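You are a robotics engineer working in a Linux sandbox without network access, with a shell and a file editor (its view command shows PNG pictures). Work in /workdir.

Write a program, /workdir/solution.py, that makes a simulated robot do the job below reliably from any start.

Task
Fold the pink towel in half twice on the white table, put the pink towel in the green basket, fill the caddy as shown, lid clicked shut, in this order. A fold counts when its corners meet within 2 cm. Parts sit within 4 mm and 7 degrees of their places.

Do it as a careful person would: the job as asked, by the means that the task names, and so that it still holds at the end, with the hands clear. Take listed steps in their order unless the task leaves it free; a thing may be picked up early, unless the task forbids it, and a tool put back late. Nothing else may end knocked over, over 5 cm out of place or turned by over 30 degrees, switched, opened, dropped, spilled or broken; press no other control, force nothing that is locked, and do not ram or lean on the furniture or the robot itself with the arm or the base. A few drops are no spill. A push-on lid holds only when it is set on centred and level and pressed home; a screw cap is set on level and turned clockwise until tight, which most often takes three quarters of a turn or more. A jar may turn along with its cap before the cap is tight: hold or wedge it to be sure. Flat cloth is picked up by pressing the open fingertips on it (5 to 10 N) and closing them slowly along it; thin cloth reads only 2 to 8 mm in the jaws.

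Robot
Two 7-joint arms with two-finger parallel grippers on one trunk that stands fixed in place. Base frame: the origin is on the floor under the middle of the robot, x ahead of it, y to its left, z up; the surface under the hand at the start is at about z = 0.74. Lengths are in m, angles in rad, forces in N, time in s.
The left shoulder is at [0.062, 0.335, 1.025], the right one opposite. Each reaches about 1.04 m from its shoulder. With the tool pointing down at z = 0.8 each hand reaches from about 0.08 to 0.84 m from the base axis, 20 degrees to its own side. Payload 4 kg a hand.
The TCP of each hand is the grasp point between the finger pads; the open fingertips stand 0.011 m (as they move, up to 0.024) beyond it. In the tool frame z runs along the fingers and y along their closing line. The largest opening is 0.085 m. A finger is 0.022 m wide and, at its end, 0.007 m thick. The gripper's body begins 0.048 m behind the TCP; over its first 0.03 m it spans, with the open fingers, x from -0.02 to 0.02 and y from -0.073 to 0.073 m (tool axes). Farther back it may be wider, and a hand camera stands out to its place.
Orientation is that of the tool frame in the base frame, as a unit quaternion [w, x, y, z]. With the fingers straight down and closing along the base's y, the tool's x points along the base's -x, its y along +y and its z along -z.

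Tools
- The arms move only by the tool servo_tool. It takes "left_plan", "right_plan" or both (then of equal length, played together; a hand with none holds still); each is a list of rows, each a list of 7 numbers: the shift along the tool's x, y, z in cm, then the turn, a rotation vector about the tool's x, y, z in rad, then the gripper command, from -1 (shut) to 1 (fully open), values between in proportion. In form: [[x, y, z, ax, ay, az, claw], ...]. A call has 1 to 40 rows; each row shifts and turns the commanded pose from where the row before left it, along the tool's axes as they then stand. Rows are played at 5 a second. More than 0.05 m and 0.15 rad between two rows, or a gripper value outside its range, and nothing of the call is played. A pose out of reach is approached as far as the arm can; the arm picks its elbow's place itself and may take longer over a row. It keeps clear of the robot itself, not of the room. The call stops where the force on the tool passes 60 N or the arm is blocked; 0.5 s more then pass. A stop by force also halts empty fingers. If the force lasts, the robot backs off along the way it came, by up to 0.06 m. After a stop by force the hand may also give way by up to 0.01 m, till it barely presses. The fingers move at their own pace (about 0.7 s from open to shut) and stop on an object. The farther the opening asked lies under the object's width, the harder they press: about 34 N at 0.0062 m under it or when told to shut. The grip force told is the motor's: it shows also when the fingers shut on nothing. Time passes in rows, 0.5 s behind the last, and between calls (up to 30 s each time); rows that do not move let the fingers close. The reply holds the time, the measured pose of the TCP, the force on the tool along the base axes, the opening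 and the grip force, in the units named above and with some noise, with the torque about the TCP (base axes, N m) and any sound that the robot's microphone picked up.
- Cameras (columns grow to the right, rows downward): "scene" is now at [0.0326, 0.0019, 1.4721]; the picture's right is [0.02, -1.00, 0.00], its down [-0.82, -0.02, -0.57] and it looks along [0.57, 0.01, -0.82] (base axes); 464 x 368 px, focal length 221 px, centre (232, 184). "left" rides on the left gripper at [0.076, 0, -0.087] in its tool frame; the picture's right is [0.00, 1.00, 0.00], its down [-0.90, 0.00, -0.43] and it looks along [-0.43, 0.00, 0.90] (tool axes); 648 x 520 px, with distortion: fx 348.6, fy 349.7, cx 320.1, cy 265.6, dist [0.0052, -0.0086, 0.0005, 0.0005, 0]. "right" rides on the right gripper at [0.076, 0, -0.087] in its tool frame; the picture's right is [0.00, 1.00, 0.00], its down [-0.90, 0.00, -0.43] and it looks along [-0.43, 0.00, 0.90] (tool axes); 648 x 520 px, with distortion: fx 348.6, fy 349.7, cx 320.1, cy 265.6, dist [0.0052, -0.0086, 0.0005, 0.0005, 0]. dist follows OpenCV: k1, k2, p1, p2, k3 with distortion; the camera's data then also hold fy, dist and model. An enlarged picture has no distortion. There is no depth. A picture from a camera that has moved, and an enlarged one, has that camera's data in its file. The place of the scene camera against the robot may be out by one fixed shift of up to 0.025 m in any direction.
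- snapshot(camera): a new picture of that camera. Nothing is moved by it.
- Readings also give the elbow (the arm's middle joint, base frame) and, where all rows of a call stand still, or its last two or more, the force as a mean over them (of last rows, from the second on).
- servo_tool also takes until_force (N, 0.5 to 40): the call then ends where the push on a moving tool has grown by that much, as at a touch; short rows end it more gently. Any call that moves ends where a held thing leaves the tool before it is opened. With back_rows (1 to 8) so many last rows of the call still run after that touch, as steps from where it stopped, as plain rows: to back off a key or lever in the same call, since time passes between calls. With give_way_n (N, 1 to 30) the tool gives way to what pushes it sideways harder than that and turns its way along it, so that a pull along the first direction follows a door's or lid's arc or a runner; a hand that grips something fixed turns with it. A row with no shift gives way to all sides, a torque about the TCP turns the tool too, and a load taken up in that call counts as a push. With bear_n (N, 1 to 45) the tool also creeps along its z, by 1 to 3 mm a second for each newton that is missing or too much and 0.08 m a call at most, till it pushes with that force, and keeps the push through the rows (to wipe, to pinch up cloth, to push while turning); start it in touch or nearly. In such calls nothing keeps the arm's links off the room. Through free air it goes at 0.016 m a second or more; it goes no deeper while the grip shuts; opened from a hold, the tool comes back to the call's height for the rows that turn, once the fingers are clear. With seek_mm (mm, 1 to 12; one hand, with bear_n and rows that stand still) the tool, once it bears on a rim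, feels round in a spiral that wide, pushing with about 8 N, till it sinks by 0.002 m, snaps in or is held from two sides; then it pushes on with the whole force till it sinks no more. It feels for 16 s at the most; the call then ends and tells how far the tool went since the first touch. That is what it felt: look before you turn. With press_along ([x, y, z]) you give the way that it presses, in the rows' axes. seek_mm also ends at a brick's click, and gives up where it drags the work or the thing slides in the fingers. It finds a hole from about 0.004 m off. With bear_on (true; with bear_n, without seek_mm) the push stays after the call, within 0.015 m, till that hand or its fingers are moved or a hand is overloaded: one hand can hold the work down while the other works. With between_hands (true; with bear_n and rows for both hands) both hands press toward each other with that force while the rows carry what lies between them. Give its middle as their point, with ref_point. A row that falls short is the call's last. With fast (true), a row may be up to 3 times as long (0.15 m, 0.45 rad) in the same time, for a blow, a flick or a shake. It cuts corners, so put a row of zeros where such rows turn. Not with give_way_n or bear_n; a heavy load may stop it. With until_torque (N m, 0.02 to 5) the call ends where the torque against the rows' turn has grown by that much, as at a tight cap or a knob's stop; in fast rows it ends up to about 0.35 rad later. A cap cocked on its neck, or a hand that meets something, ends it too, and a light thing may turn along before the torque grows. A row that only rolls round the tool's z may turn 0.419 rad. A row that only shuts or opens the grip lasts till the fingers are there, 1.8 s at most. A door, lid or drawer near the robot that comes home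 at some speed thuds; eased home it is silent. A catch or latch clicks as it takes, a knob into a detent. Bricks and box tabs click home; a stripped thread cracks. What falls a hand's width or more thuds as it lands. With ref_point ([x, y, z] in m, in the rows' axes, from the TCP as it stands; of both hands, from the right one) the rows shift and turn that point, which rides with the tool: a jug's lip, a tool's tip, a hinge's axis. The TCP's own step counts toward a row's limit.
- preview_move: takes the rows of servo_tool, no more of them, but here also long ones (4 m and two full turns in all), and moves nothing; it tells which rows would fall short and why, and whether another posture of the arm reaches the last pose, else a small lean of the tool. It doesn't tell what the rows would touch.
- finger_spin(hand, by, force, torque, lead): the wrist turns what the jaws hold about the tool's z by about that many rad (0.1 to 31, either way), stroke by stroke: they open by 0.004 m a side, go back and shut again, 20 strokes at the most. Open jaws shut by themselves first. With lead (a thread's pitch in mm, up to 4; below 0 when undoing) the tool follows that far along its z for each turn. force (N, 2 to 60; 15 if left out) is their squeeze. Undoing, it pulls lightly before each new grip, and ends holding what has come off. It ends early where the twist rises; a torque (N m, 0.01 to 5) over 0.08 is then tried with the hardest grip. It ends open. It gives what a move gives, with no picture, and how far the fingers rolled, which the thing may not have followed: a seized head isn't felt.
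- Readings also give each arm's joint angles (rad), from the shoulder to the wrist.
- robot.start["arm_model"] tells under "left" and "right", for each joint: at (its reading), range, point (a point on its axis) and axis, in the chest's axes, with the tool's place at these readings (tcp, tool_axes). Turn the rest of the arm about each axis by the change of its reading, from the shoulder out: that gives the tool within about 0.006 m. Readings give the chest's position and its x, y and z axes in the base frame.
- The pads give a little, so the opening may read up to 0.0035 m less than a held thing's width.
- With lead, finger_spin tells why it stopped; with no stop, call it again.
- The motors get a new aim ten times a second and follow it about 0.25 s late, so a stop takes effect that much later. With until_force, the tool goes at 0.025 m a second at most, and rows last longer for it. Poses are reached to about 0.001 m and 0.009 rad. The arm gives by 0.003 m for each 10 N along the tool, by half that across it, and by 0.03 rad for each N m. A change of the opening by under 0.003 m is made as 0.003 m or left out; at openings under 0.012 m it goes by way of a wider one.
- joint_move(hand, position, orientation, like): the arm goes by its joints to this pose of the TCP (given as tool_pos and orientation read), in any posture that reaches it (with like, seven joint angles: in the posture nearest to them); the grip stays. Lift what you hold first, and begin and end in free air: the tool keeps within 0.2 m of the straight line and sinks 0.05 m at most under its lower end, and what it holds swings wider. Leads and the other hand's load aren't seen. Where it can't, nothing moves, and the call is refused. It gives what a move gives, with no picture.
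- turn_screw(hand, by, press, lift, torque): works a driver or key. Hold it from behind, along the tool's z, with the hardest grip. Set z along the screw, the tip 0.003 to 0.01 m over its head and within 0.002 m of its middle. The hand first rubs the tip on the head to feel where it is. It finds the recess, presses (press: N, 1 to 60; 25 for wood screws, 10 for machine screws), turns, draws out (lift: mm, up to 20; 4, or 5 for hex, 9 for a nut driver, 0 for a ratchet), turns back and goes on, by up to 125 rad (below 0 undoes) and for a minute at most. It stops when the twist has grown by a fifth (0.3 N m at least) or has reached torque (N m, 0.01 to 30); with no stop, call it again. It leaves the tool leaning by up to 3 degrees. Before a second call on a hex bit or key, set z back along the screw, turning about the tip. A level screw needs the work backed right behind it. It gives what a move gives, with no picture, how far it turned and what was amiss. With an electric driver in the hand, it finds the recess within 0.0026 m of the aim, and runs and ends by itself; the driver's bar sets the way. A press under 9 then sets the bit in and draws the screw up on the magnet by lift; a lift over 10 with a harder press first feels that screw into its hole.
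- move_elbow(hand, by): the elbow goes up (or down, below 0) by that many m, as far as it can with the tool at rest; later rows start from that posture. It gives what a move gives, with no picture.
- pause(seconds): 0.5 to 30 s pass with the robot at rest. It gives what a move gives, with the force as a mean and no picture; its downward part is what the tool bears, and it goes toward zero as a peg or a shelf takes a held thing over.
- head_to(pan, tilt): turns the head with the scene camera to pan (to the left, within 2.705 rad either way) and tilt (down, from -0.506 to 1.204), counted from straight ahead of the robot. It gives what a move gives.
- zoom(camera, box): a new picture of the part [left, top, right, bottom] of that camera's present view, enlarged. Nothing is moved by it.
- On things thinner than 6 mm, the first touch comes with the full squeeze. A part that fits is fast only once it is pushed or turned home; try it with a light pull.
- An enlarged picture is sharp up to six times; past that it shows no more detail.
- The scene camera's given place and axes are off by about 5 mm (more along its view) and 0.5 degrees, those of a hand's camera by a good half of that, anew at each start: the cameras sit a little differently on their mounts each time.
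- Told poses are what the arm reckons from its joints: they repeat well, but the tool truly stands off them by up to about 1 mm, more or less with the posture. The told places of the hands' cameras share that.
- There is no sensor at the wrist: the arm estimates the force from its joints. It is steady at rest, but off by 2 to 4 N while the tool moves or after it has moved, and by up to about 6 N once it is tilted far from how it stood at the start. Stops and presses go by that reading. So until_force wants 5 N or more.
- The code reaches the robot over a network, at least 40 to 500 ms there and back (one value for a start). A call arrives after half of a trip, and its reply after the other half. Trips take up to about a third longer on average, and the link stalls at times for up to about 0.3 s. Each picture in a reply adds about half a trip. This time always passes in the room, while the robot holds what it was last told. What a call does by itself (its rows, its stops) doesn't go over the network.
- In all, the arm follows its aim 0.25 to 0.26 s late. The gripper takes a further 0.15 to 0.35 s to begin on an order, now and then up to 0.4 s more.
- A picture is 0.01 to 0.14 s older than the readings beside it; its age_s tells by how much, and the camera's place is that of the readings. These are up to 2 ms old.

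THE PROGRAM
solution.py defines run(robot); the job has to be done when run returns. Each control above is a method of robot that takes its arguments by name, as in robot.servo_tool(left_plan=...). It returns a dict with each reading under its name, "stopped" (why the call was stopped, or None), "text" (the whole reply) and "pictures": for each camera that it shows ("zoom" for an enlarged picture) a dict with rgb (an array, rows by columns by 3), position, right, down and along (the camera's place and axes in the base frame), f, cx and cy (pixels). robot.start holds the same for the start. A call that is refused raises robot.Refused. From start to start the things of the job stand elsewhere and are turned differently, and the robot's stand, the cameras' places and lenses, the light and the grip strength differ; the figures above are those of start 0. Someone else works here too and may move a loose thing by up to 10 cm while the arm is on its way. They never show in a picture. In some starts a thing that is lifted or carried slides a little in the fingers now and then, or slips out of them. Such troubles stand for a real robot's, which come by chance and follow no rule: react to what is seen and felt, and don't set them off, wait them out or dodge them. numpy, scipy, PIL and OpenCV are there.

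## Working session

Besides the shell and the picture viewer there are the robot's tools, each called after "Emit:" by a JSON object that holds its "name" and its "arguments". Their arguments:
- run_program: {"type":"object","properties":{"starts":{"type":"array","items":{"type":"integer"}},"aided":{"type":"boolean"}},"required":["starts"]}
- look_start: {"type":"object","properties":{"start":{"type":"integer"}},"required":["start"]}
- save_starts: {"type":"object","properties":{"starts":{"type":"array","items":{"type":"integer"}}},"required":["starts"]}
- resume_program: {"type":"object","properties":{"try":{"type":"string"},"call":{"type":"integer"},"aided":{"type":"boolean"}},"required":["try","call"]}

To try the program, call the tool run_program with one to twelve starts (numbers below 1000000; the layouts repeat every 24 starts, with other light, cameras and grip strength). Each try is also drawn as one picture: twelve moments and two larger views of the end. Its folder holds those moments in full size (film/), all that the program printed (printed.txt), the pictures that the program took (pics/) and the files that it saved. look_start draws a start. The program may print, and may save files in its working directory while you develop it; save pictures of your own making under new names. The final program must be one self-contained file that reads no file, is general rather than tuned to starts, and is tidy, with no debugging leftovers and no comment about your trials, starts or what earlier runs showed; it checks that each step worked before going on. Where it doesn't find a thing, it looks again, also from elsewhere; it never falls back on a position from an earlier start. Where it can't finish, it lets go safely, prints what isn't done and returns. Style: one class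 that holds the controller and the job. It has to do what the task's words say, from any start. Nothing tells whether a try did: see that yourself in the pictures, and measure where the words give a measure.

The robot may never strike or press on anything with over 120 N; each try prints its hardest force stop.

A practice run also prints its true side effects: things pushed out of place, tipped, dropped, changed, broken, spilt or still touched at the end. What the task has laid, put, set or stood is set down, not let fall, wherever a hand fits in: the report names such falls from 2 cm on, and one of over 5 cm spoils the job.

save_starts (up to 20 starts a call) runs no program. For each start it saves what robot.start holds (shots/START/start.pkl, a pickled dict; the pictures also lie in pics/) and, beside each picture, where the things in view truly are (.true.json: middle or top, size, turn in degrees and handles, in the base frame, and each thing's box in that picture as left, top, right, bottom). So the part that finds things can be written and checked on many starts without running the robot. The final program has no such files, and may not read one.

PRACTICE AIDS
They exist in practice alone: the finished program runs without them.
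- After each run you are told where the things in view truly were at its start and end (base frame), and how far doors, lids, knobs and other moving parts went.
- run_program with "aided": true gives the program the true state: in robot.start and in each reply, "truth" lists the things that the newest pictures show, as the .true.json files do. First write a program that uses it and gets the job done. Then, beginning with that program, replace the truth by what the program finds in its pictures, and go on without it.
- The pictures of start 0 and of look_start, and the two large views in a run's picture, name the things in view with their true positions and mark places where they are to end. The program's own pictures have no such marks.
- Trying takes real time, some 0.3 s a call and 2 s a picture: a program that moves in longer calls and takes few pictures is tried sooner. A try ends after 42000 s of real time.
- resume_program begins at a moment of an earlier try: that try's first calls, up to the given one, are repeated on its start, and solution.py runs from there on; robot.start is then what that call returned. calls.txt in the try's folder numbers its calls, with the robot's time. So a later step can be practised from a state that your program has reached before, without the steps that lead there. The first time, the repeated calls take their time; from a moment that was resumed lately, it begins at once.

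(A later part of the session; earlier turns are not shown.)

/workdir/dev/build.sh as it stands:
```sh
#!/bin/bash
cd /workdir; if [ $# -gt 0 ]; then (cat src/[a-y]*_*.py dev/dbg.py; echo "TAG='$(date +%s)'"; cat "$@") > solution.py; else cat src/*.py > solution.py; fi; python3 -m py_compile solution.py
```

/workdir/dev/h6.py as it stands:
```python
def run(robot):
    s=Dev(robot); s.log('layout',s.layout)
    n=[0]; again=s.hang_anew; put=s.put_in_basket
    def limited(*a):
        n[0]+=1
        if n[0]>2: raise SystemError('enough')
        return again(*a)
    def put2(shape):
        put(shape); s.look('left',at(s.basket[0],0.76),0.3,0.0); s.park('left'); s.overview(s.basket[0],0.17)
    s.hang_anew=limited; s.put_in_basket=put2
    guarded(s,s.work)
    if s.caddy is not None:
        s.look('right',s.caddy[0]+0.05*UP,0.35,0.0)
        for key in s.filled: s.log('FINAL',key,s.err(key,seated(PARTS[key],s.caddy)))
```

```bash
cd /workdir && cat src/f_parts.py; dev/build.sh dev/h6.py; cat tmp/tl.sh
```

```text
    # ------------------------------------------------------------------ taking and moving things

    def ground(self, key, xy):
        """The height at which a thing's foot stands at a place."""
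        if key in PARTS and self.caddy is not None and math.dist(seated(PARTS[key], self.caddy)[0][:2], xy[:2]) < 0.02:
            return TABLE_Z + PARTS[key].seat
        on_tray = key in PARTS and np.all(np.abs(placed(inverse(self.tray), at(xy, 0))[:2]) < TRAY / 2)
        return TRAY_Z if on_tray else TABLE_Z

    def surroundings(self, key):
        """Points on every thing but one, by thing."""
        poses = {**self.loose, **{other: seated(PARTS[other], self.caddy) for other in self.filled}}
        return {other: placed(pose, skin(THINGS[other])) for other, pose in poses.items() if other != key}

    def seen(self, key, pictures, half):
        """A thing's pose near where it was last seen, or None if the pictures don't bear one out."""
        near = self.loose[key][0]
        if key == "caddy":
            pose, share, count = find_caddy(pictures, near, half)
            return pose if share > 0.45 and count > 70 else None
        part = PARTS[key]
        pose, belief = find_part(part, pictures, near, half, self.ground(key, near))
        if belief < 0.25:
            return None
        yaw, sway = heading(pose[1][:, 0]), 0.015 * (key == "comb")
        if part.nestle:
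            yaw = heading((self.tray if self.ground(key, pose[0]) == TRAY_Z else self.loose[key])[1][:, 0])
        return part_fit(part, pictures, standing(pose[0], self.ground(key, pose[0]), yaw),
                        (0.003, 0.003, 0, sway, sway, 0.1 * (part.turns == 2)), reaches=(6, 4, 3, 3))[0]

    def best_grip(self, key):
        """How the fingers have most room round a thing: their turn against it, their waypoint, the nearest neighbour."""
        thing, pose = THINGS[key], self.loose[key]
        others = {other: columns(points) for other, points in self.surroundings(key).items()
                  if np.linalg.norm((points - pose[0])[:, :2], axis=1).min() < 0.14}
        options = []
        for angle, offset, slack, pitch in itertools.product(
                thing.facing + np.linspace(0, 2 * math.pi, thing.turns or 16, endpoint=False),
                (0, 0.012, -0.012) if thing.turns == 2 else (0,), (0.024, 0.012),
                (0, 0.2, -0.2, 0.4, -0.4) if thing.turns == 2 else (0,)):
            yaw, tips = heading(pose[1][:, 0]) + angle, placed(pose, [offset, 0, thing.grip])
            lifted = self.reaching("right", tips + 0.06 * UP, yaw, pitch * way(yaw), thing.width, way(yaw))[:2]
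            tilt, roll = np.linalg.norm(lifted[1][:2, 2]), abs(self.roll("right", *lifted))
            grip = (tips + 0.011 * tilt * UP - fingertip(thing.width) * lifted[1][:, 2], lifted[1],
                    min(thing.width + slack, FULL_OPENING))
            space, neighbour = min([(0.01, "")] + [(room(*grip, points), other) for other, points in others.items()])
            cost = (0.3 * abs(offset) - 0.2 * slack - space + 0.025 * tilt + 0.0003 * roll
                    + max(self.posture("right", *lifted)[1], 0) + 0.2 * max(roll - WRIST_ROLL, 0))
            options.append(SimpleNamespace(cost=cost, angle=angle, grip=grip, space=space, neighbour=neighbour))
        return min(options, key=lambda option: option.cost)

    def locate(self, key):
        """Looks at a thing from the side on which the fingers will close, and from further sides if need be."""
        pose = self.loose[key]
        outward = heading(pose[0] - self.shoulder["right"])
        yaw = outward + wrap(heading(self.best_grip(key).grip[1][:, 1]) - outward, math.pi)
        for distance, angle, half in ((0.3, yaw, 0.13), (0.4, outward, 0.22), (0.4, outward + 1.2, 0.3)):
            picture = self.look("right", pose[0] + 0.5 * THINGS[key].grip * UP, distance, angle, 0.0)
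            found = self.seen(key, [picture], half)
            if found is not None:
                self.loose[key] = found
                return [picture]
        raise RuntimeError(f"the {THINGS[key].name} does not stand where it can be seen")

    def close_in(self, key, aside):
        """Brings the open fingers down round a thing; gives its turn against them, or None if it isn't between them."""
        pictures = self.locate(key)
        plan = self.best_grip(key)
        if plan.space < 0.002 and plan.neighbour in ("mug", "tube") and plan.neighbour in self.loose:
            self.set_aside(plan.neighbour)
            return None
        place, axes, opening = plan.grip
        over = max(skin(THINGS[key])[:, 2].max() - THINGS[key].grip + 0.035, 0.07) * UP
        self.swing("right", place + over, axes, opening)
        self.follow({"right": [self.within_reach(place + over, axes)]}, step=0.03)
        pictures.append(self.picture("right"))
        found = self.seen(key, pictures, 0.015)
        if found is None or math.dist(found[0][:2], self.loose[key][0][:2]) > 0.015:
            return None
        if THINGS[key].turns == 0:
            found = (found[0], self.loose[key][1])
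        self.loose[key] = found
        plan = self.best_grip(key)
        place, axes, opening = plan.grip
        place = place + aside * axes[:, 1]
        self.follow({"right": [self.within_reach(place + over, axes, opening), (place + over - 0.025 * UP, axes, None)]})
        self.move("right", place, step=0.005, until_force=8)
        if self.pose("right")[0][2] - place[2] < 0.007 and self.still_there(key, self.loose[key], pictures[-1]):
            return plan.angle
        self.shift("right", over, step=0.02)
        return None

    def still_there(self, key, pose, before):
        """Whether a new picture shows a thing in its pose about as plainly as an earlier one did."""
        picture = self.picture("right")
        if key == "caddy":
            found, share, _ = caddy_fit([picture], pose)
            return share > 0.3 and math.dist(found[0], pose[0]) < 0.008
        others = [placed(seated(PARTS[other], self.caddy), piece) for other in self.filled if other == "comb"
                  for piece in PARTS[other].pieces]
        now, then = (likeness(PARTS[key], [hidden(view, others)], pose) for view in (picture, before))
        return now > min(0.2, 0.5 * then - 0.1)

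    def pick(self, key):
        """Takes a thing in the right hand and lifts it; gives its pose in the tool frame."""
        thing = THINGS[key]
        for aside in (0.0, 0.0, 0.004, -0.004, 0.0, 0.0):
            angle = self.close_in(key, aside)
            if angle is None:
                continue
            self.move("right", opening=0.0, rest=1)
            gripped_at = self.pose("right")
            place, axes = composed(inverse(gripped_at), self.loose[key])
            if abs(self.gap("right") - thing.width) < 0.006:
                self.shift("right", 0.06 * UP, step=0.015)
            if self.gap("right") > 0.4 * thing.width and self.pose("right")[0][2] - self.loose[key][0][2] > thing.grip + 0.04:
                pitch = math.atan2(-axes[0, 2], -axes[2, 2])
                square = turn([0, pitch, 0]) @ tool_axes(0) @ turn([0, 0, -(thing.facing if key in PARTS else angle)])
                held = (place + thing.grip * axes[:, 2]) * [1, 0, 1] - thing.grip * square[:, 2], square
                self.loose[key] = composed(gripped_at, held)
                return held
            self.release(key)
        raise RuntimeError(f"the {thing.name} could not be gripped")

    def within_reach(self, place, axes, opening=None):
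        """A waypoint of the right hand, leant a little if the arm doesn't reach it as it is."""
        opening = self.opening["right"] if opening is None else opening
        return self.reaching("right", place + fingertip(opening) * axes[:, 2], *yaw_and_lean(axes), opening)

    def bring(self, key, held, pose, **options):
        """Takes the held thing to a pose, or till it touches, and checks that it is still in the hand."""
        self.follow({"right": [self.within_reach(*composed(pose, inverse(held)))]}, **options)
        if self.gap("right") < 0.4 * THINGS[key].width:
            self.loose[key] = standing(composed(self.pose("right"), held)[0], TABLE_Z, heading(pose[1][:, 0]))
            raise RuntimeError(f"the {THINGS[key].name} slipped")

    def convey(self, key, held, goal):
        """Carries the held thing over all that stands on the way, to above a goal."""
        start = composed(self.pose("right"), held)
        points = np.vstack([start[0], goal[0], *self.surroundings(key).values()])
        line = np.linspace(start[0], goal[0], 20)
        near = np.linalg.norm(points[:, None, :2] - line[:, :2], axis=2).min(1) < 0.1 + 0.08 * (key == "caddy")
        height = points[near, 2].max() + 0.025
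        inward = 0.08 * (key == "caddy") * unit((self.shoulder["right"] - start[0]) * [1, 0, 0])
        self.bring(key, held, (at(start[0] + inward, height), start[1]), step=0.03)
        self.bring(key, held, (at(goal[0], height), goal[1]))

    def release(self, key):
        self.move("right", opening=min(THINGS[key].width + 0.016, FULL_OPENING), rest=1)
        self.shift("right", 0.07 * UP, step=0.02)

    def set_down(self, key, held, goal):
        self.convey(key, held, goal)
        self.bring(key, held, (goal[0] + 0.05 * UP, goal[1]))
        self.bring(key, held, (goal[0] - 0.005 * UP, goal[1]), step=0.004, until_force=7 + 3 * (key == "caddy"))
        self.release(key)
        self.loose[key] = goal

    def with_retries(self, key, step):
        """Picks a thing up and does a step with it; where that fails, the thing goes back and is picked up anew."""
        for _ in range(5):
            held = self.pick(key)
            origin = self.loose[key]
            try:
                return step(held)
            except RuntimeError as setback:
                print("Trying again:", setback)
                if self.holds("right"):
                    self.set_down(key, held, origin)
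                self.hands_free()
        raise RuntimeError(f"the {THINGS[key].name} is not in its place")

    def set_aside(self, key):
        """Stands a part on the free table behind the caddy's place."""
        spots = [self.caddy_spot + [0.15, aside] for aside in (0.08, -0.02)]
        others = np.vstack(list(self.surroundings(key).values()) or [[0, 0, 0]])[:, :2]
        spot = max(spots, key=lambda xy: min(np.linalg.norm(others - xy, axis=1).min(), 0.09))
        self.with_retries(key, lambda held: self.set_down(key, held, standing(spot, TABLE_Z, -math.pi / 2)))

    def clear_lane(self):
        """Makes room for the towel: parts that stand in the lane go aside, and the basket back by a little."""
        for key in ("mug", "tube"):
            if key in self.loose and self.loose[key][0][1] > self.lane.middle[1] - 0.27:
                self.set_aside(key)
        self.park("right")
        lack = TOWEL[1] + sum(LANE_MARGINS) + 0.035 - (self.lane.left - self.lane.right)
        return self.slide_basket(min(lack, 0.095)) if lack > 0.005 else 0.0

    def slide_basket(self, by):
        """Pushes the basket to the left or the right, with both fingers against its inner wall; gives how far it went."""
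        middle, size, yaw = self.basket
        side = across(way(yaw)) * np.sign(by)
        wall = middle + side * (size[1] / 2 - 0.018)
        start, end = (self.reaching("left", at(place, RIM_Z - 0.012), yaw - math.pi / 2, 0.35 * side * (by > 0),
                                    FULL_OPENING)
                      for place in (wall - 0.012 * side, wall + [0, by]))
        self.swing("left", *start)
        self.move("left", start[0] + 0.04 * UP, start[1])
        if self.move("left", *start, step=0.005, until_force=8) is None:
            self.move("left", *end, step=0.005, until_force=15)
        self.shift("left", at(-0.006 * side, 0.06), step=0.02)
        self.find_basket(middle + [0, by])
        self.mark_lane()
        return self.basket[0][1] - middle[1]

    def move_caddy(self):
        """Takes the caddy from behind the towel to the free end of the table, where it is filled."""
        self.loose["caddy"] = standing(self.in_lane(0.22, -0.03), TABLE_Z, 0.0)
        goal = standing(self.caddy_spot, TABLE_Z, -math.pi / 2)
        self.with_retries("caddy", lambda held: self.set_down("caddy", held, goal))
        self.park("right")

    # ------------------------------------------------------------------ filling the caddy

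    def measure_caddy(self):
        """Finds the caddy exactly, and how the right camera sits on its mount, from three sides."""
        self.locate("caddy")
        pose = self.loose["caddy"]
        pictures = [self.look("right", pose[0] + CADDY[2] * UP, 0.25, yaw, 0.3) for yaw in (math.pi / 2, 0, -math.pi / 2)]
        pose, mount, share, _ = fitted(pictures, caddy_matches, (at(pose[0], TABLE_Z), pose[1]),
                                       (0.005, 0.005, 0, 0, 0, 0.05), mount_doubt=(0.003,) * 3 + (0.005,) * 3)
        if share < 0.5:
            raise RuntimeError("the caddy's edges are not clear")
        self.caddy = self.loose["caddy"] = pose
        self.mount["right"] += mount

    def watch_caddy(self, picture):
        """Notes where the caddy is now; it looks all over the picture if the caddy has moved."""
        pose, share, count = caddy_fit([picture], self.caddy, self.filled)
        if share < 0.5:
            pose, share, count = max((pose, share, count), find_caddy([picture], self.caddy[0], 0.12, self.filled),
                                     key=lambda candidate: candidate[1] * candidate[2])
        if share < 0.35 or count < 20:
            return False
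        self.caddy = self.loose["caddy"] = (at(pose[0], TABLE_Z), pose[1])
        return True

    def in_hand(self, key, held):
        """The held part's pose in the tool frame as a new picture shows it, which also shows the caddy."""
        part, picture, tool = PARTS[key], self.picture("right"), self.pose("right")
        before = [placed(seated(PARTS[other], self.caddy), piece) for other in self.filled for piece in PARTS[other].pieces
                  if (PARTS[other].place - part.place) @ way(part.facing) > 0.02]
        slid, shifted = (part_fit(part, [hidden(picture, before)], composed(tool, held),
                                  (play, 0.0005, 0.004, 0.003, 0.006 * (part.grip > 0.05), 0.01),
                                  pivot=tool, reaches=(14, 8, 5, 3, 3)) for play in (0.0, 0.005))
        pose, _, share, _ = shifted if shifted[2] > slid[2] + 0.15 else slid
        self.watch_caddy(hidden(picture, [placed(pose, piece) for piece in part.pieces], 6))
        return composed(inverse(tool), pose) if share > 0.3 else held, picture

    def over_place(self, key, height, ahead=0.0, aside=0.0):
        """The pose of a part over its place in the caddy; ahead counts towards the camera."""
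        part = PARTS[key]
        return composed(self.caddy, (at(part.place + ahead * way(part.facing) + [0, aside], height),
                                     turn([-0.012 * part.nestle, 0, 0])))

    def insert(self, key, held):
        """Sets the held part into its place; where it meets the rim, it is lifted and tried a little further on."""
        part = PARTS[key]
        self.convey(key, held, self.over_place(key, 0.07))
        for height in (0.05, 0.016):
            held = self.in_hand(key, held)[0]
            self.bring(key, held, self.over_place(key, max(composed(self.pose("right"), held)[0][2] - TABLE_Z - 0.02, 0)))
            self.bring(key, held, self.over_place(key, part.rim + height), step=0.005 + 0.02 * (height > 0.02))
        for ahead in (0.0, 0.0, 0.002, -0.002, 0.004, -0.004, 0.006, -0.006):
            held = self.in_hand(key, held)[0]
            self.bring(key, held, self.over_place(key, part.rim + 0.01, ahead), step=0.004)
            if part.nestle:
                self.bring(key, held, self.over_place(key, part.seat + 0.012, ahead), step=0.002, until_force=7)
            if not part.nestle or composed(self.pose("right"), held)[0][2] < TABLE_Z + part.seat + 0.016:
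                if part.nestle:
                    self.bring(key, held, self.over_place(key, part.seat + 0.011, ahead, 0.0022 * part.nestle))
                self.bring(key, held, self.over_place(key, part.seat - 0.008, ahead, 0.0022 * part.nestle),
                           step=0.002, until_force=7)
                held, picture = self.in_hand(key, held)
                if composed(self.pose("right"), held)[0][2] < TABLE_Z + (part.rim + part.seat) / 2:
                    self.release(key)
                    return picture
            self.bring(key, held, self.over_place(key, part.rim + 0.016, ahead), step=0.005)
        raise RuntimeError(f"the {part.name} does not go in")

    def press_lid(self):
        """Presses the lid home with the fingertips, till it clicks."""
        self.move("right", opening=0.02)
        place, axes, _ = self.reaching("right", self.over_place("lid", PARTS["lid"].seat + 0.029)[0],
                                       heading(self.caddy[1][:, 0]), opening=0.02)
        self.move("right", place, axes, step=0.02)
        self.move("right", place - 0.025 * UP, step=0.001, until_force=40)
        if "snap" not in self.heard:
            self.move("right", place - 0.022 * UP, step=0.001)
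        self.move("right", place + 0.06 * UP, step=0.02)
        self.move("right", place + 0.06 * UP)
        if "snap" not in self.heard:
            raise RuntimeError("the lid did not click")

    def check_seat(self, key, before):
        """Checks that a part that was let go has stayed in its place, and measures those that have play there."""
        part = PARTS[key]
        goal = self.loose[key] = seated(part, self.caddy)
        if not self.still_there(key, goal, before):
            raise RuntimeError(f"the {part.name} does not sit in its place")
        if part.cover == 1:
            pose, _, share, _ = part_fit(part, [self.picture("right")], goal, (0.004, 0.004, 0, 0, 0, 0.1 * part.turns))
            if share > 0.5 and (math.dist(pose[0], goal[0]) > 0.0037 or pose[1][:, 0] @ goal[1][:, 0] < math.cos(0.11)):
                self.loose[key] = pose
                raise RuntimeError(f"the {part.name} sits askew")

    def fill(self, key):
        def step(held):
            self.heard = ""
            self.check_seat(key, self.insert(key, held))
            if key == "lid":
                self.press_lid()

        if key not in self.loose and self.find_parts([key], self.tray[0][:2], 0.3):
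            raise RuntimeError(f"the {PARTS[key].name} is not to be found")
        self.with_retries(key, step)
        del self.loose[key]
        self.filled.append(key)

#!/bin/bash
# towel log: tl.sh run from to
awk -v a=$2 -v b=$3 '{n=substr($1,2)+0; if(n>=a&&n<=b)print}' runs/$1/log.txt | grep -v -e best_grip -e 'seen caddy' -e still_there -e gather | sed -E 's/ r[0-9]+\]/]/; s/inward=\[[^]]*\] //g; s/(flaw=0\.[0-9]{4})[0-9]*/\1/g; s/  +/ /g; s/ open [0-9.]+ top/ top/' | awk '{k=$0; sub(/^\[[^]]*\]/,"",k); if(!(k in S)||k!~/TOWEL/)print; S[k]=1}' | cut -c1-${4:-190}
```

Emit:
{"name": "run_program", "arguments": {"starts": [0,4,5,9,13,18,20,23], "aided": true}}

```text
start 0: the program ran to its end; ended at 651 s after 251 calls; force stops 0; side effects: none; picture: runs/033_start0/film.png
truly, at the start (base frame, m): pink towel middle [0.487, -0.048, 0.757], its own corners [[0.515, -0.036, 0.743], [0.418, 0.044, 0.744], [0.443, -0.177, 0.743], [0.621, -0.115, 0.744]], 42% lying open; white table top [0.73, -0.31, 0.74], turned -90.0 degrees; green basket top [0.473, 0.22, 0.744], turned -94.0 degrees; wash caddy middle [0.661, -0.01, 0.758], turned -83.0 degrees; blue soap dish middle [0.439, -0.246, 0.754], turned -102.0 degrees; yellow soap middle [0.416, -0.356, 0.757], turned -102.0 degrees; red tooth mug middle [0.657, -0.263, 0.788], turned 134.0 degrees; toothpaste tube middle [0.496, -0.453, 0.802], turned -17.0 degrees; wooden comb middle [0.559, -0.389, 0.819], turned -102.0 degrees; orange toothbrush middle [0.61, -0.415, 0.833], turned -102.0 degrees; soap dish lid middle [0.532, -0.256, 0.755], turned -96.0 degrees; grey toiletries tray middle [0.521, -0.319, 0.762], turned -102.0 degrees; green basket middle [0.473, 0.22, 0.76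], turned -94.0 degrees; wash caddy leaflet middle [0.867, -0.018, 0.873], turned -95.0 degrees
truly, at the end (base frame, m): pink towel middle [0.449, 0.087, 0.775], its own corners [[0.524, 0.085, 0.77], [0.448, 0.182, 0.748], [0.471, 0.083, 0.767], [0.451, 0.086, 0.743]], 20% lying open; white table top [0.73, -0.31, 0.74], turned -90.0 degrees; green basket top [0.467, 0.221, 0.744], turned -89.0 degrees; wash caddy middle [0.434, -0.661, 0.758], turned -90.0 degrees; blue soap dish middle [0.439, -0.246, 0.754], turned -102.0 degrees; yellow soap middle [0.416, -0.356, 0.757], turned -102.0 degrees; red tooth mug middle [0.584, -0.58, 0.784], turned 45.0 degrees; toothpaste tube middle [0.496, -0.453, 0.802], turned -17.0 degrees; wooden comb middle [0.558, -0.389, 0.819], turned -102.0 degrees; orange toothbrush middle [0.61, -0.415, 0.833], turned -102.0 degrees; soap dish lid middle [0.532, -0.256, 0.755], turned -96.0 degrees; green basket middle [0.467, 0.221, 0.76], turned -89.0 degrees; grey toiletries tray middle [0.521, -0.319, 0.762], turned -102.0 degrees
Starting again with the towel: the fold is not even
Starting again with the towel: the towel could not be carried: a hand fell short
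Trying again: the towel slipped
Starting again with the towel: the towel's opposite corner does not lie free
END SystemError('enough')

start 4: the program ran to its end; ended at 944 s after 544 calls; force stops 0; side effects: none; picture: runs/033_start4/film.png
truly, at the start (base frame, m): pink towel middle [0.468, -0.026, 0.763], its own corners [[0.502, 0.001, 0.743], [0.399, 0.063, 0.746], [0.404, -0.158, 0.743], [0.571, -0.126, 0.746]], 42% lying open; white table top [0.73, -0.31, 0.74], turned -90.0 degrees; green basket top [0.473, 0.264, 0.744], turned -97.0 degrees; wash caddy middle [0.599, -0.046, 0.758], turned -1.0 degrees; blue soap dish middle [0.432, -0.229, 0.754], turned -84.0 degrees; yellow soap middle [0.444, -0.342, 0.757], turned -84.0 degrees; red tooth mug middle [0.64, -0.269, 0.788], turned 175.0 degrees; toothpaste tube middle [0.537, -0.351, 0.806], turned 89.0 degrees; wooden comb middle [0.592, -0.327, 0.819], turned -84.0 degrees; orange toothbrush middle [0.647, -0.336, 0.833], turned -84.0 degrees; soap dish lid middle [0.522, -0.245, 0.755], turned -164.0 degrees; green basket middle [0.473, 0.264, 0.76], turned -97.0 degrees; grey toiletries tray middle [0.532, -0.273, 0.762], turned -84.0 degrees
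truly, at the end (base frame, m): pink towel middle [0.462, 0.265, 0.759], its own corners [[0.395, 0.35, 0.755], [0.394, 0.331, 0.752], [0.391, 0.323, 0.749], [0.391, 0.338, 0.772]], 26% lying open; white table top [0.73, -0.31, 0.74], turned -90.0 degrees; green basket top [0.473, 0.269, 0.744], turned -97.0 degrees; wash caddy middle [0.438, -0.615, 0.758], turned -88.0 degrees; blue soap dish middle [0.436, -0.544, 0.78], turned 92.0 degrees; red tooth mug middle [0.438, -0.624, 0.79], turned -47.0 degrees; toothpaste tube middle [0.439, -0.679, 0.808], turned 92.0 degrees; wooden comb middle [0.462, -0.716, 0.821], turned -88.0 degrees; orange toothbrush middle [0.421, -0.718, 0.835], turned -87.0 degrees; soap dish lid middle [0.436, -0.544, 0.795], turned 92.0 degrees; green basket middle [0.473, 0.269, 0.76], turned -97.0 degrees
Trying again: the comb does not sit in its place
Trying again: the comb does not sit in its place
Trying again: the comb does not sit in its place
Trying again: the comb does not sit in its place

start 5: the program ran to its end; ended at 475 s after 174 calls; force stops 0; side effects: none; picture: runs/033_start5/film.png
truly, at the start (base frame, m): pink towel middle [0.417, -0.001, 0.76], its own corners [[0.45, 0.016, 0.743], [0.338, 0.068, 0.746], [0.362, -0.144, 0.743], [0.491, -0.063, 0.797]], 41% lying open; white table top [0.63, -0.26, 0.74], turned -90.0 degrees; green basket top [0.392, 0.378, 0.744], turned -89.0 degrees; wash caddy middle [0.557, 0.036, 0.758], turned -97.0 degrees; blue soap dish middle [0.344, -0.21, 0.754], turned -101.0 degrees; yellow soap middle [0.322, -0.321, 0.757], turned -101.0 degrees; red tooth mug middle [0.526, -0.246, 0.788], turned -101.0 degrees; toothpaste tube middle [0.421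, -0.308, 0.806], turned -86.0 degrees; wooden comb middle [0.468, -0.351, 0.819], turned -101.0 degrees; orange toothbrush middle [0.518, -0.377, 0.833], turned -101.0 degrees; soap dish lid middle [0.433, -0.227, 0.755], turned -101.0 degrees; grey toiletries tray middle [0.427, -0.282, 0.762], turned -101.0 degrees; wash caddy leaflet middle [0.733, 0.007, 0.873], turned -92.0 degrees; green basket middle [0.392, 0.378, 0.76], turned -89.0 degrees
truly, at the end (base frame, m): pink towel middle [0.439, 0.076, 0.76], its own corners [[0.398, 0.141, 0.743], [0.422, 0.012, 0.76], [0.384, 0.037, 0.82], [0.37, 0.15, 0.756]], 24% lying open; white table top [0.63, -0.26, 0.74], turned -90.0 degrees; green basket top [0.392, 0.378, 0.744], turned -89.0 degrees; wash caddy middle [0.411, -0.62, 0.758], turned -90.0 degrees; blue soap dish middle [0.344, -0.21, 0.754], turned -101.0 degrees; yellow soap middle [0.322, -0.321, 0.757], turned -101.0 degrees; red tooth mug middle [0.526, -0.246, 0.788], turned -101.0 degrees; toothpaste tube middle [0.421, -0.309, 0.806], turned -86.0 degrees; wooden comb middle [0.468, -0.351, 0.819], turned -101.0 degrees; orange toothbrush middle [0.518, -0.377, 0.833], turned -101.0 degrees; soap dish lid middle [0.433, -0.227, 0.755], turned -101.0 degrees; wash caddy leaflet middle [0.733, 0.007, 0.873], turned -92.0 degrees; grey toiletries tray middle [0.427, -0.282, 0.762], turned -101.0 degrees; green basket middle [0.392, 0.378, 0.76], turned -89.0 degrees
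Starting again with the towel: the towel could not be carried: a hand fell short
Starting again with the towel: the towel could not be carried: a hand fell short
Starting again with the towel: the towel could not be carried: a hand fell short
END SystemError('enough')

start 9: the program ran to its end; ended at 408 s after 161 calls; force stops 0; side effects: none; picture: runs/033_start9/film.png
truly, at the start (base frame, m): pink towel middle [0.523, -0.013, 0.76], its own corners [[0.555, -0.006, 0.743], [0.455, 0.068, 0.746], [0.465, -0.153, 0.743], [0.629, -0.038, 0.806]], 37% lying open; white table top [0.78, -0.31, 0.74], turned -90.0 degrees; green basket top [0.505, 0.333, 0.744], turned -86.0 degrees; wash caddy middle [0.641, -0.076, 0.758], turned -145.0 degrees; blue soap dish middle [0.481, -0.28, 0.754], turned -103.0 degrees; yellow soap middle [0.456, -0.39, 0.757], turned -103.0 degrees; red tooth mug middle [0.676, -0.297, 0.788], turned -130.0 degrees; toothpaste tube middle [0.674, -0.391, 0.806], turned -39.0 degrees; wooden comb middle [0.6, -0.425, 0.819], turned -103.0 degrees; orange toothbrush middle [0.649, -0.452, 0.833], turned -103.0 degrees; soap dish lid middle [0.578, -0.294, 0.755], turned 168.0 degrees; grey toiletries tray middle [0.561, -0.355, 0.762], turned -103.0 degrees; green basket middle [0.505, 0.333, 0.76], turned -86.0 degrees
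truly, at the end (base frame, m): pink towel middle [0.49, 0.19, 0.782], its own corners [[0.454, 0.261, 0.747], [0.468, 0.212, 0.845], [0.475, 0.213, 0.83], [0.508, 0.246, 0.747]], 20% lying open; white table top [0.78, -0.31, 0.74], turned -90.0 degrees; green basket top [0.505, 0.333, 0.744], turned -86.0 degrees; wash caddy middle [0.466, -0.698, 0.758], turned -91.0 degrees; blue soap dish middle [0.481, -0.28, 0.754], turned -103.0 degrees; yellow soap middle [0.456, -0.39, 0.757], turned -103.0 degrees; red tooth mug middle [0.676, -0.297, 0.788], turned -130.0 degrees; toothpaste tube middle [0.674, -0.391, 0.806], turned -39.0 degrees; wooden comb middle [0.6, -0.425, 0.819], turned -103.0 degrees; orange toothbrush middle [0.649, -0.452, 0.833], turned -103.0 degrees; soap dish lid middle [0.578, -0.294, 0.755], turned 168.0 degrees; green basket middle [0.505, 0.333, 0.76], turned -86.0 degrees; grey toiletries tray middle [0.561, -0.355, 0.762], turned -103.0 degrees
Starting again with the towel: the towel could not be carried: a hand fell short
Starting again with the towel: the towel's opposite corner does not lie free
Starting again with the towel: the towel's opposite corner does not lie free
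END SystemError('enough')

start 13: the program ran to its end; ended at 103 s after 44 calls; force stops 0; side effects: none; picture: runs/033_start13/film.png
truly, at the start (base frame, m): pink towel middle [0.516, 0.106, 0.757], its own corners [[0.563, 0.118, 0.743], [0.461, 0.211, 0.747], [0.444, -0.026, 0.743], [0.638, 0.015, 0.744]], 43% lying open; white table top [0.78, -0.21, 0.74], turned -90.0 degrees; green basket top [0.516, 0.428, 0.744], turned -83.0 degrees; wash caddy middle [0.703, 0.089, 0.758], turned 96.0 degrees; blue soap dish middle [0.489, -0.194, 0.754], turned -87.0 degrees; yellow soap middle [0.494, -0.306, 0.757], turned -87.0 degrees; red tooth mug middle [0.687, -0.166, 0.788], turned -19.0 degrees; toothpaste tube middle [0.637, -0.078, 0.802], turned -3.0 degrees; wooden comb middle [0.643, -0.301, 0.819], turned -87.0 degrees; orange toothbrush middle [0.697, -0.314, 0.833], turned -87.0 degrees; soap dish lid middle [0.579, -0.189, 0.755], turned -87.0 degrees; green basket middle [0.516, 0.428, 0.76], turned -83.0 degrees; grey toiletries tray middle [0.586, -0.244, 0.762], turned -87.0 degrees
truly, at the end (base frame, m): pink towel middle [0.516, 0.106, 0.757], its own corners [[0.563, 0.118, 0.743], [0.461, 0.211, 0.747], [0.444, -0.026, 0.743], [0.638, 0.015, 0.744]], 43% lying open; white table top [0.78, -0.21, 0.74], turned -90.0 degrees; green basket top [0.516, 0.428, 0.744], turned -83.0 degrees; wash caddy middle [0.703, 0.089, 0.758], turned 96.0 degrees; blue soap dish middle [0.489, -0.194, 0.754], turned -87.0 degrees; yellow soap middle [0.494, -0.306, 0.757], turned -87.0 degrees; red tooth mug middle [0.628, -0.508, 0.784], turned -154.0 degrees; toothpaste tube middle [0.637, -0.078, 0.802], turned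 -3.0 degrees; wooden comb middle [0.643, -0.301, 0.819], turned -87.0 degrees; orange toothbrush middle [0.697, -0.314, 0.833], turned -87.0 degrees; soap dish lid middle [0.579, -0.189, 0.755], turned -87.0 degrees; green basket middle [0.516, 0.428, 0.76], turned -83.0 degrees; wash caddy leaflet middle [0.918, 0.032, 0.873], turned -88.0 degrees; grey toiletries tray middle [0.586, -0.244, 0.762], turned -87.0 degrees
Stopped, because the toothpaste does not stand where it can be seen. Not done: fold the towel, put the towel in the basket, set in the soap dish, set in the soap, set in the lid, set in the mug, set in the toothpaste, set in the comb, set in the toothbrush.

start 18: the program ran to its end; ended at 601 s after 249 calls; force stops 0; side effects: none; picture: runs/033_start18/film.png
truly, at the start (base frame, m): pink towel middle [0.543, 0.298, 0.765], its own corners [[0.577, 0.303, 0.743], [0.478, 0.378, 0.746], [0.502, 0.167, 0.743], [0.661, 0.222, 0.787]], 36% lying open; white table top [0.78, -0.01, 0.74], turned -90.0 degrees; green basket top [0.526, 0.603, 0.744], turned -88.0 degrees; wash caddy middle [0.624, 0.263, 0.758], turned -139.0 degrees; blue soap dish middle [0.459, 0.071, 0.754], turned -90.0 degrees; yellow soap middle [0.459, -0.042, 0.757], turned -90.0 degrees; red tooth mug middle [0.675, 0.056, 0.788], turned 46.0 degrees; toothpaste tube middle [0.522, -0.077, 0.806], turned 20.0 degrees; wooden comb middle [0.607, -0.044, 0.819], turned -90.0 degrees; orange toothbrush middle [0.661, -0.059, 0.833], turned -90.0 degrees; soap dish lid middle [0.549, 0.071, 0.755], turned -90.0 degrees; green basket middle [0.526, 0.603, 0.76], turned -88.0 degrees; grey toiletries tray middle [0.554, 0.016, 0.762], turned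 -90.0 degrees
truly, at the end (base frame, m): pink towel middle [0.658, 0.355, 0.746], its own corners [[0.709, 0.57, 0.746], [0.538, 0.408, 0.743], [0.734, 0.147, 0.752], [0.527, 0.29, 0.745]], 59% lying open; white table top [0.78, -0.01, 0.74], turned -90.0 degrees; green basket top [0.526, 0.617, 0.744], turned -88.0 degrees; wash caddy middle [0.485, -0.323, 0.758], turned -90.0 degrees; blue soap dish middle [0.459, 0.07, 0.754], turned -90.0 degrees; yellow soap middle [0.459, -0.043, 0.757], turned -90.0 degrees; red tooth mug middle [0.635, -0.242, 0.784], turned -67.0 degrees; orange toothbrush middle [0.661, -0.06, 0.833], turned -90.0 degrees; soap dish lid middle [0.549, 0.07, 0.755], turned -90.0 degrees; green basket middle [0.526, 0.617, 0.76], turned -88.0 degrees; wash caddy leaflet middle [0.865, 0.29, 0.873], turned -91.0 degrees; grey toiletries tray middle [0.554, 0.015, 0.762], turned -90.0 degrees
Trying again: the towel's corner could not be gripped
Trying again: the towel's corner could not be gripped
Trying again: the towel's corner could not be gripped
Starting again with the towel: the towel's opposite corner does not lie free
Starting again with the towel: the towel could not be carried: a hand fell short
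Starting again with the towel: the towel's corner could not be gripped
END SystemError('enough')

start 20: the program ran to its end; ended at 779 s after 425 calls; force stops 0; side effects: none; picture: runs/033_start20/film.png
truly, at the start (base frame, m): pink towel middle [0.47, 0.005, 0.76], its own corners [[0.494, 0.112, 0.743], [0.397, 0.062, 0.743], [0.414, -0.121, 0.743], [0.58, -0.093, 0.779]], 40% lying open; white table top [0.73, -0.31, 0.74], turned -90.0 degrees; green basket top [0.462, 0.342, 0.744], turned -91.0 degrees; wash caddy middle [0.582, 0.01, 0.758], turned 114.0 degrees; blue soap dish middle [0.426, -0.259, 0.754], turned -88.0 degrees; yellow soap middle [0.43, -0.372, 0.757], turned -88.0 degrees; red tooth mug middle [0.608, -0.283, 0.788], turned -92.0 degrees; toothpaste tube middle [0.51, -0.371, 0.806], turned -88.0 degrees; wooden comb middle [0.579, -0.368, 0.819], turned -88.0 degrees; orange toothbrush middle [0.633, -0.382, 0.833], turned -88.0 degrees; soap dish lid middle [0.516, -0.256, 0.755], turned -88.0 degrees; grey toiletries tray middle [0.523, -0.31, 0.762], turned -88.0 degrees; green basket middle [0.462, 0.342, 0.76], turned -91.0 degrees
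truly, at the end (base frame, m): pink towel middle [0.451, 0.326, 0.756], its own corners [[0.367, 0.359, 0.766], [0.378, 0.394, 0.747], [0.372, 0.388, 0.754], [0.373, 0.405, 0.754]], 27% lying open; white table top [0.73, -0.31, 0.74], turned -90.0 degrees; green basket top [0.462, 0.342, 0.744], turned -91.0 degrees; wash caddy middle [0.42, -0.648, 0.758], turned -90.0 degrees; blue soap dish middle [0.421, -0.576, 0.78], turned 90.0 degrees; red tooth mug middle [0.42, -0.656, 0.79], turned 155.0 degrees; toothpaste tube middle [0.42, -0.713, 0.808], turned -90.0 degrees; wooden comb middle [0.442, -0.75, 0.821], turned -90.0 degrees; orange toothbrush middle [0.399, -0.751, 0.835], turned -90.0 degrees; soap dish lid middle [0.421, -0.576, 0.795], turned 90.0 degrees; green basket middle [0.462, 0.342, 0.76], turned -91.0 degrees
Starting again with the towel: the towel does not come to lie flat and free

start 23: the program ran to its end; ended at 508 s after 197 calls; force stops 0; side effects: none; picture: runs/033_start23/film.png
truly, at the start (base frame, m): pink towel middle [0.42, 0.147, 0.766], its own corners [[0.458, 0.153, 0.743], [0.354, 0.229, 0.746], [0.383, 0.005, 0.745], [0.547, 0.114, 0.799]], 35% lying open; white table top [0.63, -0.16, 0.74], turned -90.0 degrees; green basket top [0.386, 0.478, 0.744], turned -90.0 degrees; wash caddy middle [0.5, 0.143, 0.758], turned -109.0 degrees; blue soap dish middle [0.322, -0.098, 0.754], turned -85.0 degrees; yellow soap middle [0.332, -0.21, 0.757], turned -85.0 degrees; red tooth mug middle [0.51, -0.061, 0.788], turned -149.0 degrees; toothpaste tube middle [0.412, -0.205, 0.806], turned -85.0 degrees; wooden comb middle [0.48, -0.199, 0.819], turned -85.0 degrees; orange toothbrush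 middle [0.536, -0.209, 0.833], turned -85.0 degrees; soap dish lid middle [0.412, -0.09, 0.755], turned -85.0 degrees; grey toiletries tray middle [0.422, -0.144, 0.762], turned -85.0 degrees; green basket middle [0.386, 0.478, 0.76], turned -90.0 degrees; wash caddy leaflet middle [0.81, 0.07, 0.873], turned -73.0 degrees
truly, at the end (base frame, m): pink towel middle [0.345, 0.345, 0.779], its own corners [[0.417, 0.359, 0.81], [0.414, 0.355, 0.753], [0.383, 0.324, 0.743], [0.36, 0.389, 0.747]], 21% lying open; white table top [0.63, -0.16, 0.74], turned -90.0 degrees; green basket top [0.385, 0.483, 0.744], turned -90.0 degrees; wash caddy middle [0.41, -0.483, 0.758], turned -90.0 degrees; blue soap dish middle [0.322, -0.098, 0.754], turned -85.0 degrees; yellow soap middle [0.332, -0.21, 0.757], turned -85.0 degrees; red tooth mug middle [0.559, -0.398, 0.784], turned 99.0 degrees; toothpaste tube middle [0.412, -0.205, 0.806], turned -85.0 degrees; wooden comb middle [0.48, -0.199, 0.819], turned -85.0 degrees; orange toothbrush middle [0.536, -0.209, 0.833], turned -85.0 degrees; soap dish lid middle [0.412, -0.09, 0.755], turned -85.0 degrees; green basket middle [0.385, 0.483, 0.76], turned -90.0 degrees; grey toiletries tray middle [0.422, -0.144, 0.762], turned -85.0 degrees
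Starting again with the towel: the fold is not even
Starting again with the towel: the towel's opposite corner does not lie free
Starting again with the towel: the towel's opposite corner does not lie free
END SystemError('enough')
```

```bash
cd /workdir; for s in 5; do echo == $s; tmp/tl.sh 033_start$s 0 300 210; done
```

```text
== 5
[0 0s] layout 5
[0 0s] survey
[4 18s] TOWEL [0.45 0.016 0.743] [0.338 0.068 0.746] [0.362 -0.144 0.743] [0.491 -0.063 0.797] top 0.806 SPREAD 0.2134
[10 25s] find_basket ([0.3914 0.3806] [0.216 0.2447] 0.01923) (0.392 0.378 0.76)
[14 34s] find_parts missing () dish err[2.7 2.8 -2] yaw0 tilt0.0/0; soap err[4.7 2.8 -0.4] yaw-0 tilt0.0/0; lid err[-1.4 2.8 -1.7] yaw-0 tilt0.0/0; mug err[3.6 2.2 -0.6] yaw-79 tilt0.0/0; tube err[2.2 4.4 0.3] 
[14 34s] mark_lane 0.2561 -0.132 0.29 [0.44 0.0561]
[16 37s] clear_lane
[17 42s] lift_towel
[22 54s] seen_anew left [0.3602 -0.1351] -> <tip=[0.3579 -0.1444] angle=1.904 flaw=0.0008>
[25 68s] take_corners {left:<tip=[0.3579 -0.1444] angle=1.904 flaw=0.0008>} gaps (0.0072) ([0.3669 -0.1228 0.7437])
[26 75s] carry (0.0065) ([0.3668 0.2759 1.189])
[26 75s] move_caddy
[26 75s] pick caddy
[29 80s] TOWEL [0.356 0.218 0.812] [0.361 0.308 0.903] [0.365 0.299 1.19] [0.394 0.217 0.996] top 1.207 SPREAD 0.0968
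[33 86s] TOWEL [0.354 0.227 0.811] [0.361 0.313 0.904] [0.365 0.299 1.19] [0.392 0.22 0.995] top 1.207 SPREAD 0.09803
[36 91s] TOWEL [0.357 0.223 0.811] [0.363 0.311 0.903] [0.365 0.299 1.19] [0.394 0.218 0.996] top 1.207 SPREAD 0.09803
[36 91s] close_in caddy 0 -> 3.142 [0.554 0.0374 0.7475]
[42 108s] > servo_tool stopped in row 14 (right hand): the force on the tool changed by as much as was asked; the commanded pose now 
[47 126s] carry (0.0065) ([0.4092 0.3063 0.9297])
[48 126s] TOWEL [0.405 0.009 0.743] [0.395 0.168 0.746] [0.407 0.33 0.931] [0.45 0.252 0.745] top 0.947 SPREAD 0.321
[48 126s] trail (<tip=[0.3924 0.0087] angle=1.131 flaw=0.0026> <tip=[0.4662 0.0687] angle=2.297 flaw=0.0003>)
[48 126s] spread_out <tip=[0.3924 0.0087] angle=1.131 flaw=0.0026>
[51 131s] TOWEL [0.405 0.009 0.743] [0.395 0.168 0.746] [0.408 0.33 0.931] [0.45 0.252 0.745] top 0.948 SPREAD 0.321
[51 131s] seen_anew right [0.3924 0.0087] -> <tip=[0.3824 0.0058] angle=1.135 flaw=0.0038>
[54 138s] > servo_tool stopped in row 2 (right hand): the held thing left the tool; the commanded pose is now the measured one
[55 143s] take_corners {right:<tip=[0.3824 0.0058] angle=1.135 flaw=0.0038>} gaps (0.0047) ([0.3856 0.0263 0.7426])
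[57 150s] > move_elbow left hand out of reach, approached as far as the arm can: row 1
[57 150s] carry (0.0065 0.0047) ([0.55 0.2856 0.7903] [0.5488 -0.0937 0.7889])
[58 150s] TOWEL [0.549 -0.099 0.788] [0.425 0.015 0.747] [0.548 0.31 0.788] [0.405 0.164 0.746] top 0.816 SPREAD 0.409
[58 150s] upper_corner (right <tip=[0.404 0.1704] angle=1.694 flaw=0.0002>)
[58 150s] let_go right
[64 167s] TOWEL [0.534 -0.106 0.745] [0.427 0.019 0.747] [0.548 0.31 0.788] [0.404 0.166 0.746] top 0.809 SPREAD 0.4162
[64 167s] seen_anew right [0.404 0.1704] -> <tip=[0.4072 0.1678] angle=1.578 flaw=9.094e-05>
[67 177s] take_corners {right:<tip=[0.4072 0.1678] angle=1.578 flaw=9.094e-05>} gaps (0.0044) ([0.4273 0.1668 0.7425])
[67 177s] hang_and_lay
[68 184s] !! carry RuntimeError('the towel could not be carried: a hand fell short')
[68 184s] !! hang_and_lay RuntimeError('the towel could not be carried: a hand fell short')
[68 184s] !! spread_out RuntimeError('the towel could not be carried: a hand fell short')
[68 184s] hang_anew True
[68 184s] let_go right
[73 196s] carry (0.0065) ([0.3695 0.2761 1.189])
[74 202s] carry (0.0065) ([0.4095 0.3054 0.9302])
[75 202s] TOWEL [0.389 0.011 0.746] [0.379 0.181 0.744] [0.408 0.329 0.932] [0.448 0.249 0.747] top 0.948 SPREAD 0.3186
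[75 202s] trail (<tip=[0.3892 0.0134] angle=1.653 flaw=0.0002>)
[75 202s] spread_out <tip=[0.3892 0.0134] angle=1.653 flaw=0.0002>
[78 208s] TOWEL [0.389 0.011 0.746] [0.379 0.181 0.744] [0.408 0.329 0.932] [0.448 0.249 0.747] top 0.947 SPREAD 0.3186
[78 208s] seen_anew right [0.3892 0.0134] -> <tip=[0.3865 0.0131] angle=1.583 flaw=0.0003>
[81 217s] take_corners {right:<tip=[0.3865 0.0131] angle=1.583 flaw=0.0003>} gaps (0.0044) ([0.3944 0.0332 0.7418])
[82 223s] carry (0.0065 0.004) ([0.5495 0.2865 0.79] [0.5494 -0.0946 0.7867])
[83 223s] TOWEL [0.55 -0.116 0.81] [0.393 0.034 0.747] [0.548 0.31 0.789] [0.4 0.159 0.743] top 0.81 SPREAD 0.426
[83 223s] upper_corner (right <tip=[0.398 0.1642] angle=1.554 flaw=0.0001>)
[83 223s] let_go right
[89 239s] TOWEL [0.564 -0.101 0.773] [0.394 0.037 0.747] [0.548 0.31 0.789] [0.399 0.16 0.743] top 0.808 SPREAD 0.4113
[89 239s] seen_anew right [0.398 0.1642] -> <tip=[0.4038 0.1623] angle=1.581 flaw=0.0001>
[92 249s] take_corners {right:<tip=[0.4038 0.1623] angle=1.581 flaw=0.0001>} gaps (0.004) ([0.4244 0.16 0.7424])
[92 249s] hang_and_lay
[93 257s] !! carry RuntimeError('the towel could not be carried: a hand fell short')
[93 257s] !! hang_and_lay RuntimeError('the towel could not be carried: a hand fell short')
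[93 257s] !! spread_out RuntimeError('the towel could not be carried: a hand fell short')
[93 257s] hang_anew False
[93 257s] let_go right
[98 269s] carry (0.0065) ([0.3708 0.2748 1.189])
[99 275s] carry (0.0065) ([0.4088 0.2268 0.7999])
[100 275s] TOWEL [0.366 -0.14 0.747] [0.409 0.045 0.743] [0.407 0.25 0.802] [0.459 0.084 0.743] top 0.817 SPREAD 0.3921
[100 275s] trail (<tip=[0.3669 -0.1409] angle=1.641 flaw=0.0002> <tip=[0.4503 -0.1287] angle=2.249 flaw=0.0005> <tip=[0.5255 0.0831] angle=2.022 flaw=0.0005>)
[100 275s] let_go left
[102 279s] lift_towel [0.369 -0.1399]
[105 285s] TOWEL [0.366 -0.14 0.747] [0.409 0.045 0.743] [0.388 0.25 0.743] [0.459 0.084 0.743] top 0.772 SPREAD 0.3906
[108 295s] seen_anew left [0.3665 -0.1409] -> <tip=[0.364 -0.1419] angle=1.593 flaw=0.0002>
[111 307s] take_corners {left:<tip=[0.364 -0.1419] angle=1.593 flaw=0.0002>} gaps (0.0065) ([0.3906 -0.112 0.7437])
[112 315s] carry (0.0061) ([0.3722 0.2774 1.187])
[113 321s] carry (0.0061) ([0.4112 0.3056 0.9302])
[114 321s] TOWEL [0.423 0.339 0.94] [0.385 0.239 0.743] [0.474 0.031 0.766] [0.412 0.183 0.743] top 0.943 SPREAD 0.3122
[114 321s] trail (<tip=[0.4903 0.033] angle=0.8354 flaw=0.0017> <tip=[0.3292 0.2273] angle=2.265 flaw=0.0005>)
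[114 321s] spread_out <tip=[0.4903 0.033] angle=0.8354 flaw=0.0017>
[117 328s] seen_anew right [0.4903 0.033] -> <tip=[0.4741 0.0211] angle=0.7918 flaw=0.0024>
[120 343s] take_corners {right:<tip=[0.4741 0.0211] angle=0.7918 flaw=0.0024>} gaps (0.0047) ([0.4738 0.0416 0.7419])
[121 349s] carry (0.0061 0.0044) ([0.55 0.2717 0.7901] [0.5492 -0.0945 0.7883])
[122 349s] TOWEL [0.561 0.307 0.795] [0.383 0.16 0.743] [0.549 -0.1 0.819] [0.388 0.038 0.743] top 0.819 SPREAD 0.4072
[122 349s] upper_corner (right <tip=[0.3785 0.1649] angle=1.62 flaw=0.0001>)
[122 349s] let_go right
[128 365s] TOWEL [0.561 0.307 0.795] [0.383 0.16 0.743] [0.573 -0.112 0.763] [0.388 0.039 0.743] top 0.802 SPREAD 0.4192
[128 365s] seen_anew right [0.3785 0.1649] -> <tip=[0.3873 0.1619] angle=1.599 flaw=0.0001>
[131 375s] take_corners {right:<tip=[0.3873 0.1619] angle=1.599 flaw=0.0001>} gaps (0.0044) ([0.407 0.1598 0.7424])
[131 375s] hang_and_lay
[132 383s] carry (0.0068 0.004) ([0.5731 0.1554 0.8382] [0.5728 -0.0455 0.8363])
[133 383s] TOWEL [0.556 0.184 0.833] [0.559 -0.059 0.855] [0.328 -0.046 0.743] [0.353 0.209 0.743] top 0.855 SPREAD 0.338
[133 383s] near_corners (<tip=[0.3479 0.2156] angle=1.647 flaw=0.0002> <tip=[0.3233 -0.0445] angle=1.497 flaw=0.0002>)
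[134 390s] carry (0.0072 0.004) ([0.5747 0.141 0.8349] [0.5742 -0.0627 0.8351])
[135 390s] TOWEL [0.554 0.168 0.83] [0.561 -0.076 0.855] [0.327 -0.064 0.743] [0.351 0.192 0.743] top 0.855 SPREAD 0.3405
[135 390s] near_corners (<tip=[0.3456 0.1977] angle=1.658 flaw=0.0002> <tip=[0.3224 -0.0629] angle=1.528 flaw=0.0002>)
[136 392s] carry (0.0072 0.004) ([0.5896 0.1418 0.7901] [0.5898 -0.0626 0.7903])
[136 392s] let_go left right
[138 396s] first_fold
[140 398s] TOWEL [0.568 0.142 0.75] [0.596 -0.101 0.764] [0.322 -0.062 0.744] [0.354 0.193 0.743] top 0.764 SPREAD 0.3808
[140 398s] near_corners (<tip=[0.349 0.199] angle=1.632 flaw=0.0002> <tip=[0.3176 -0.0606] angle=1.536 flaw=0.0002>)
[144 408s] seen_anew left [0.349 0.199] -> <tip=[0.3539 0.1938] angle=1.641 flaw=0.0002>
[145 408s] seen_anew right [0.3176 -0.0606] -> <tip=[0.323 -0.0568] angle=1.54 flaw=0.0002>
[148 419s] take_corners {left:<tip=[0.3539 0.1938] angle=1.641 flaw=0.0002> right:<tip=[0.323 -0.0568] angle=1.54 flaw=0.0002>} gaps (0.004 0.0044) ([0.3653 0.1695 0.7419] [0.3395 -0.0354 0.7418])
[148 419s] hang_and_lay
[149 426s] carry (0.004 0.0044) ([0.5746 0.1636 0.8346] [0.5729 -0.0506 0.8345])
[150 426s] TOWEL [0.404 0.151 0.743] [0.437 -0.1 0.743] [0.556 -0.066 0.85] [0.56 0.178 0.837] top 0.852 SPREAD 0.304
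[150 426s] near_corners (<tip=[0.3724 0.1556] angle=1.612 flaw=0.0002> <tip=[0.4075 -0.1079] angle=1.56 flaw=0.0003>)
[151 426s] near_corners (<tip=[0.3728 0.1557] angle=1.64 flaw=0.0002> <tip=[0.4074 -0.1076] angle=1.574 flaw=0.0002>)
[152 429s] carry (0.004 0.0044) ([0.4557 0.1531 0.8169] [0.483 -0.0632 0.8172])
[153 429s] TOWEL [0.404 0.151 0.743] [0.437 -0.1 0.743] [0.467 -0.081 0.832] [0.44 0.166 0.819] top 0.834 SPREAD 0.266
[153 429s] near_corners (<tip=[0.3729 0.1554] angle=1.659 flaw=0.0002> <tip=[0.4075 -0.108] angle=1.555 flaw=0.0002>)
[154 431s] carry (0.004 0.0044) ([0.3859 0.1439 0.7554] [0.4141 -0.0748 0.7545])
[154 431s] let_go left right
[156 434s] second_fold
[160 442s] TOWEL [0.396 0.155 0.743] [0.442 -0.095 0.743] [0.399 -0.076 0.757] [0.365 0.164 0.758] top 0.769 SPREAD 0.2702
[160 442s] folded_shape ([0.5073 0.1875] [0.5518 -0.0711] [0.3737 0.1719] [0.4096 -0.1034])
[164 451s] seen_anew left [0.5518 -0.0711] -> <tip=[0.5399 -0.0722] angle=1.626 flaw=0.0002>
[165 451s] seen_anew right [0.4096 -0.1034] -> <tip=[0.4115 -0.097] angle=1.823 flaw=0.0012>
[168 462s] take_corners {left:<tip=[0.5399 -0.0722] angle=1.626 flaw=0.0002> right:<tip=[0.4115 -0.097] angle=1.823 flaw=0.0012>} gaps (0.0076 0.0084) ([0.5182 -0.0618 0.743] [0.4359 -0.0726 0.7441])
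[169 464s] !! carry RuntimeError('the towel could not be carried: a hand fell short')
[169 464s] !! second_fold RuntimeError('the towel could not be carried: a hand fell short')
[169 464s] hands_free
[172 471s] > servo_tool stopped in row 4 (right hand): the force on the tool changed by as much as was asked (hand on the other arm); 
[174 475s] END Traceback (most recent call last):
 File "solution.py", line 1647, in guarded
 try: f()
 ~^^
 File "solution.py", line 1554, in work
 self.do_towel(todo)
 ~~~~~~~~~~~~~^^^^^^
 File "solution.py", line 1541, in do_towel
 shape = self.fold_towel()
 File "solution.py", line 1183, in fold_towel
 self.hang_anew(same_corner)
 ~~~~~~~~~~~~~~^^^^^^^^^^^^^
 File "solution.py", line 1655, in limited
 if n[0]>2: raise SystemError('enough')
 ^^^^^^^^^^^^^^^^^^^^^^^^^^^
SystemError: enough
```

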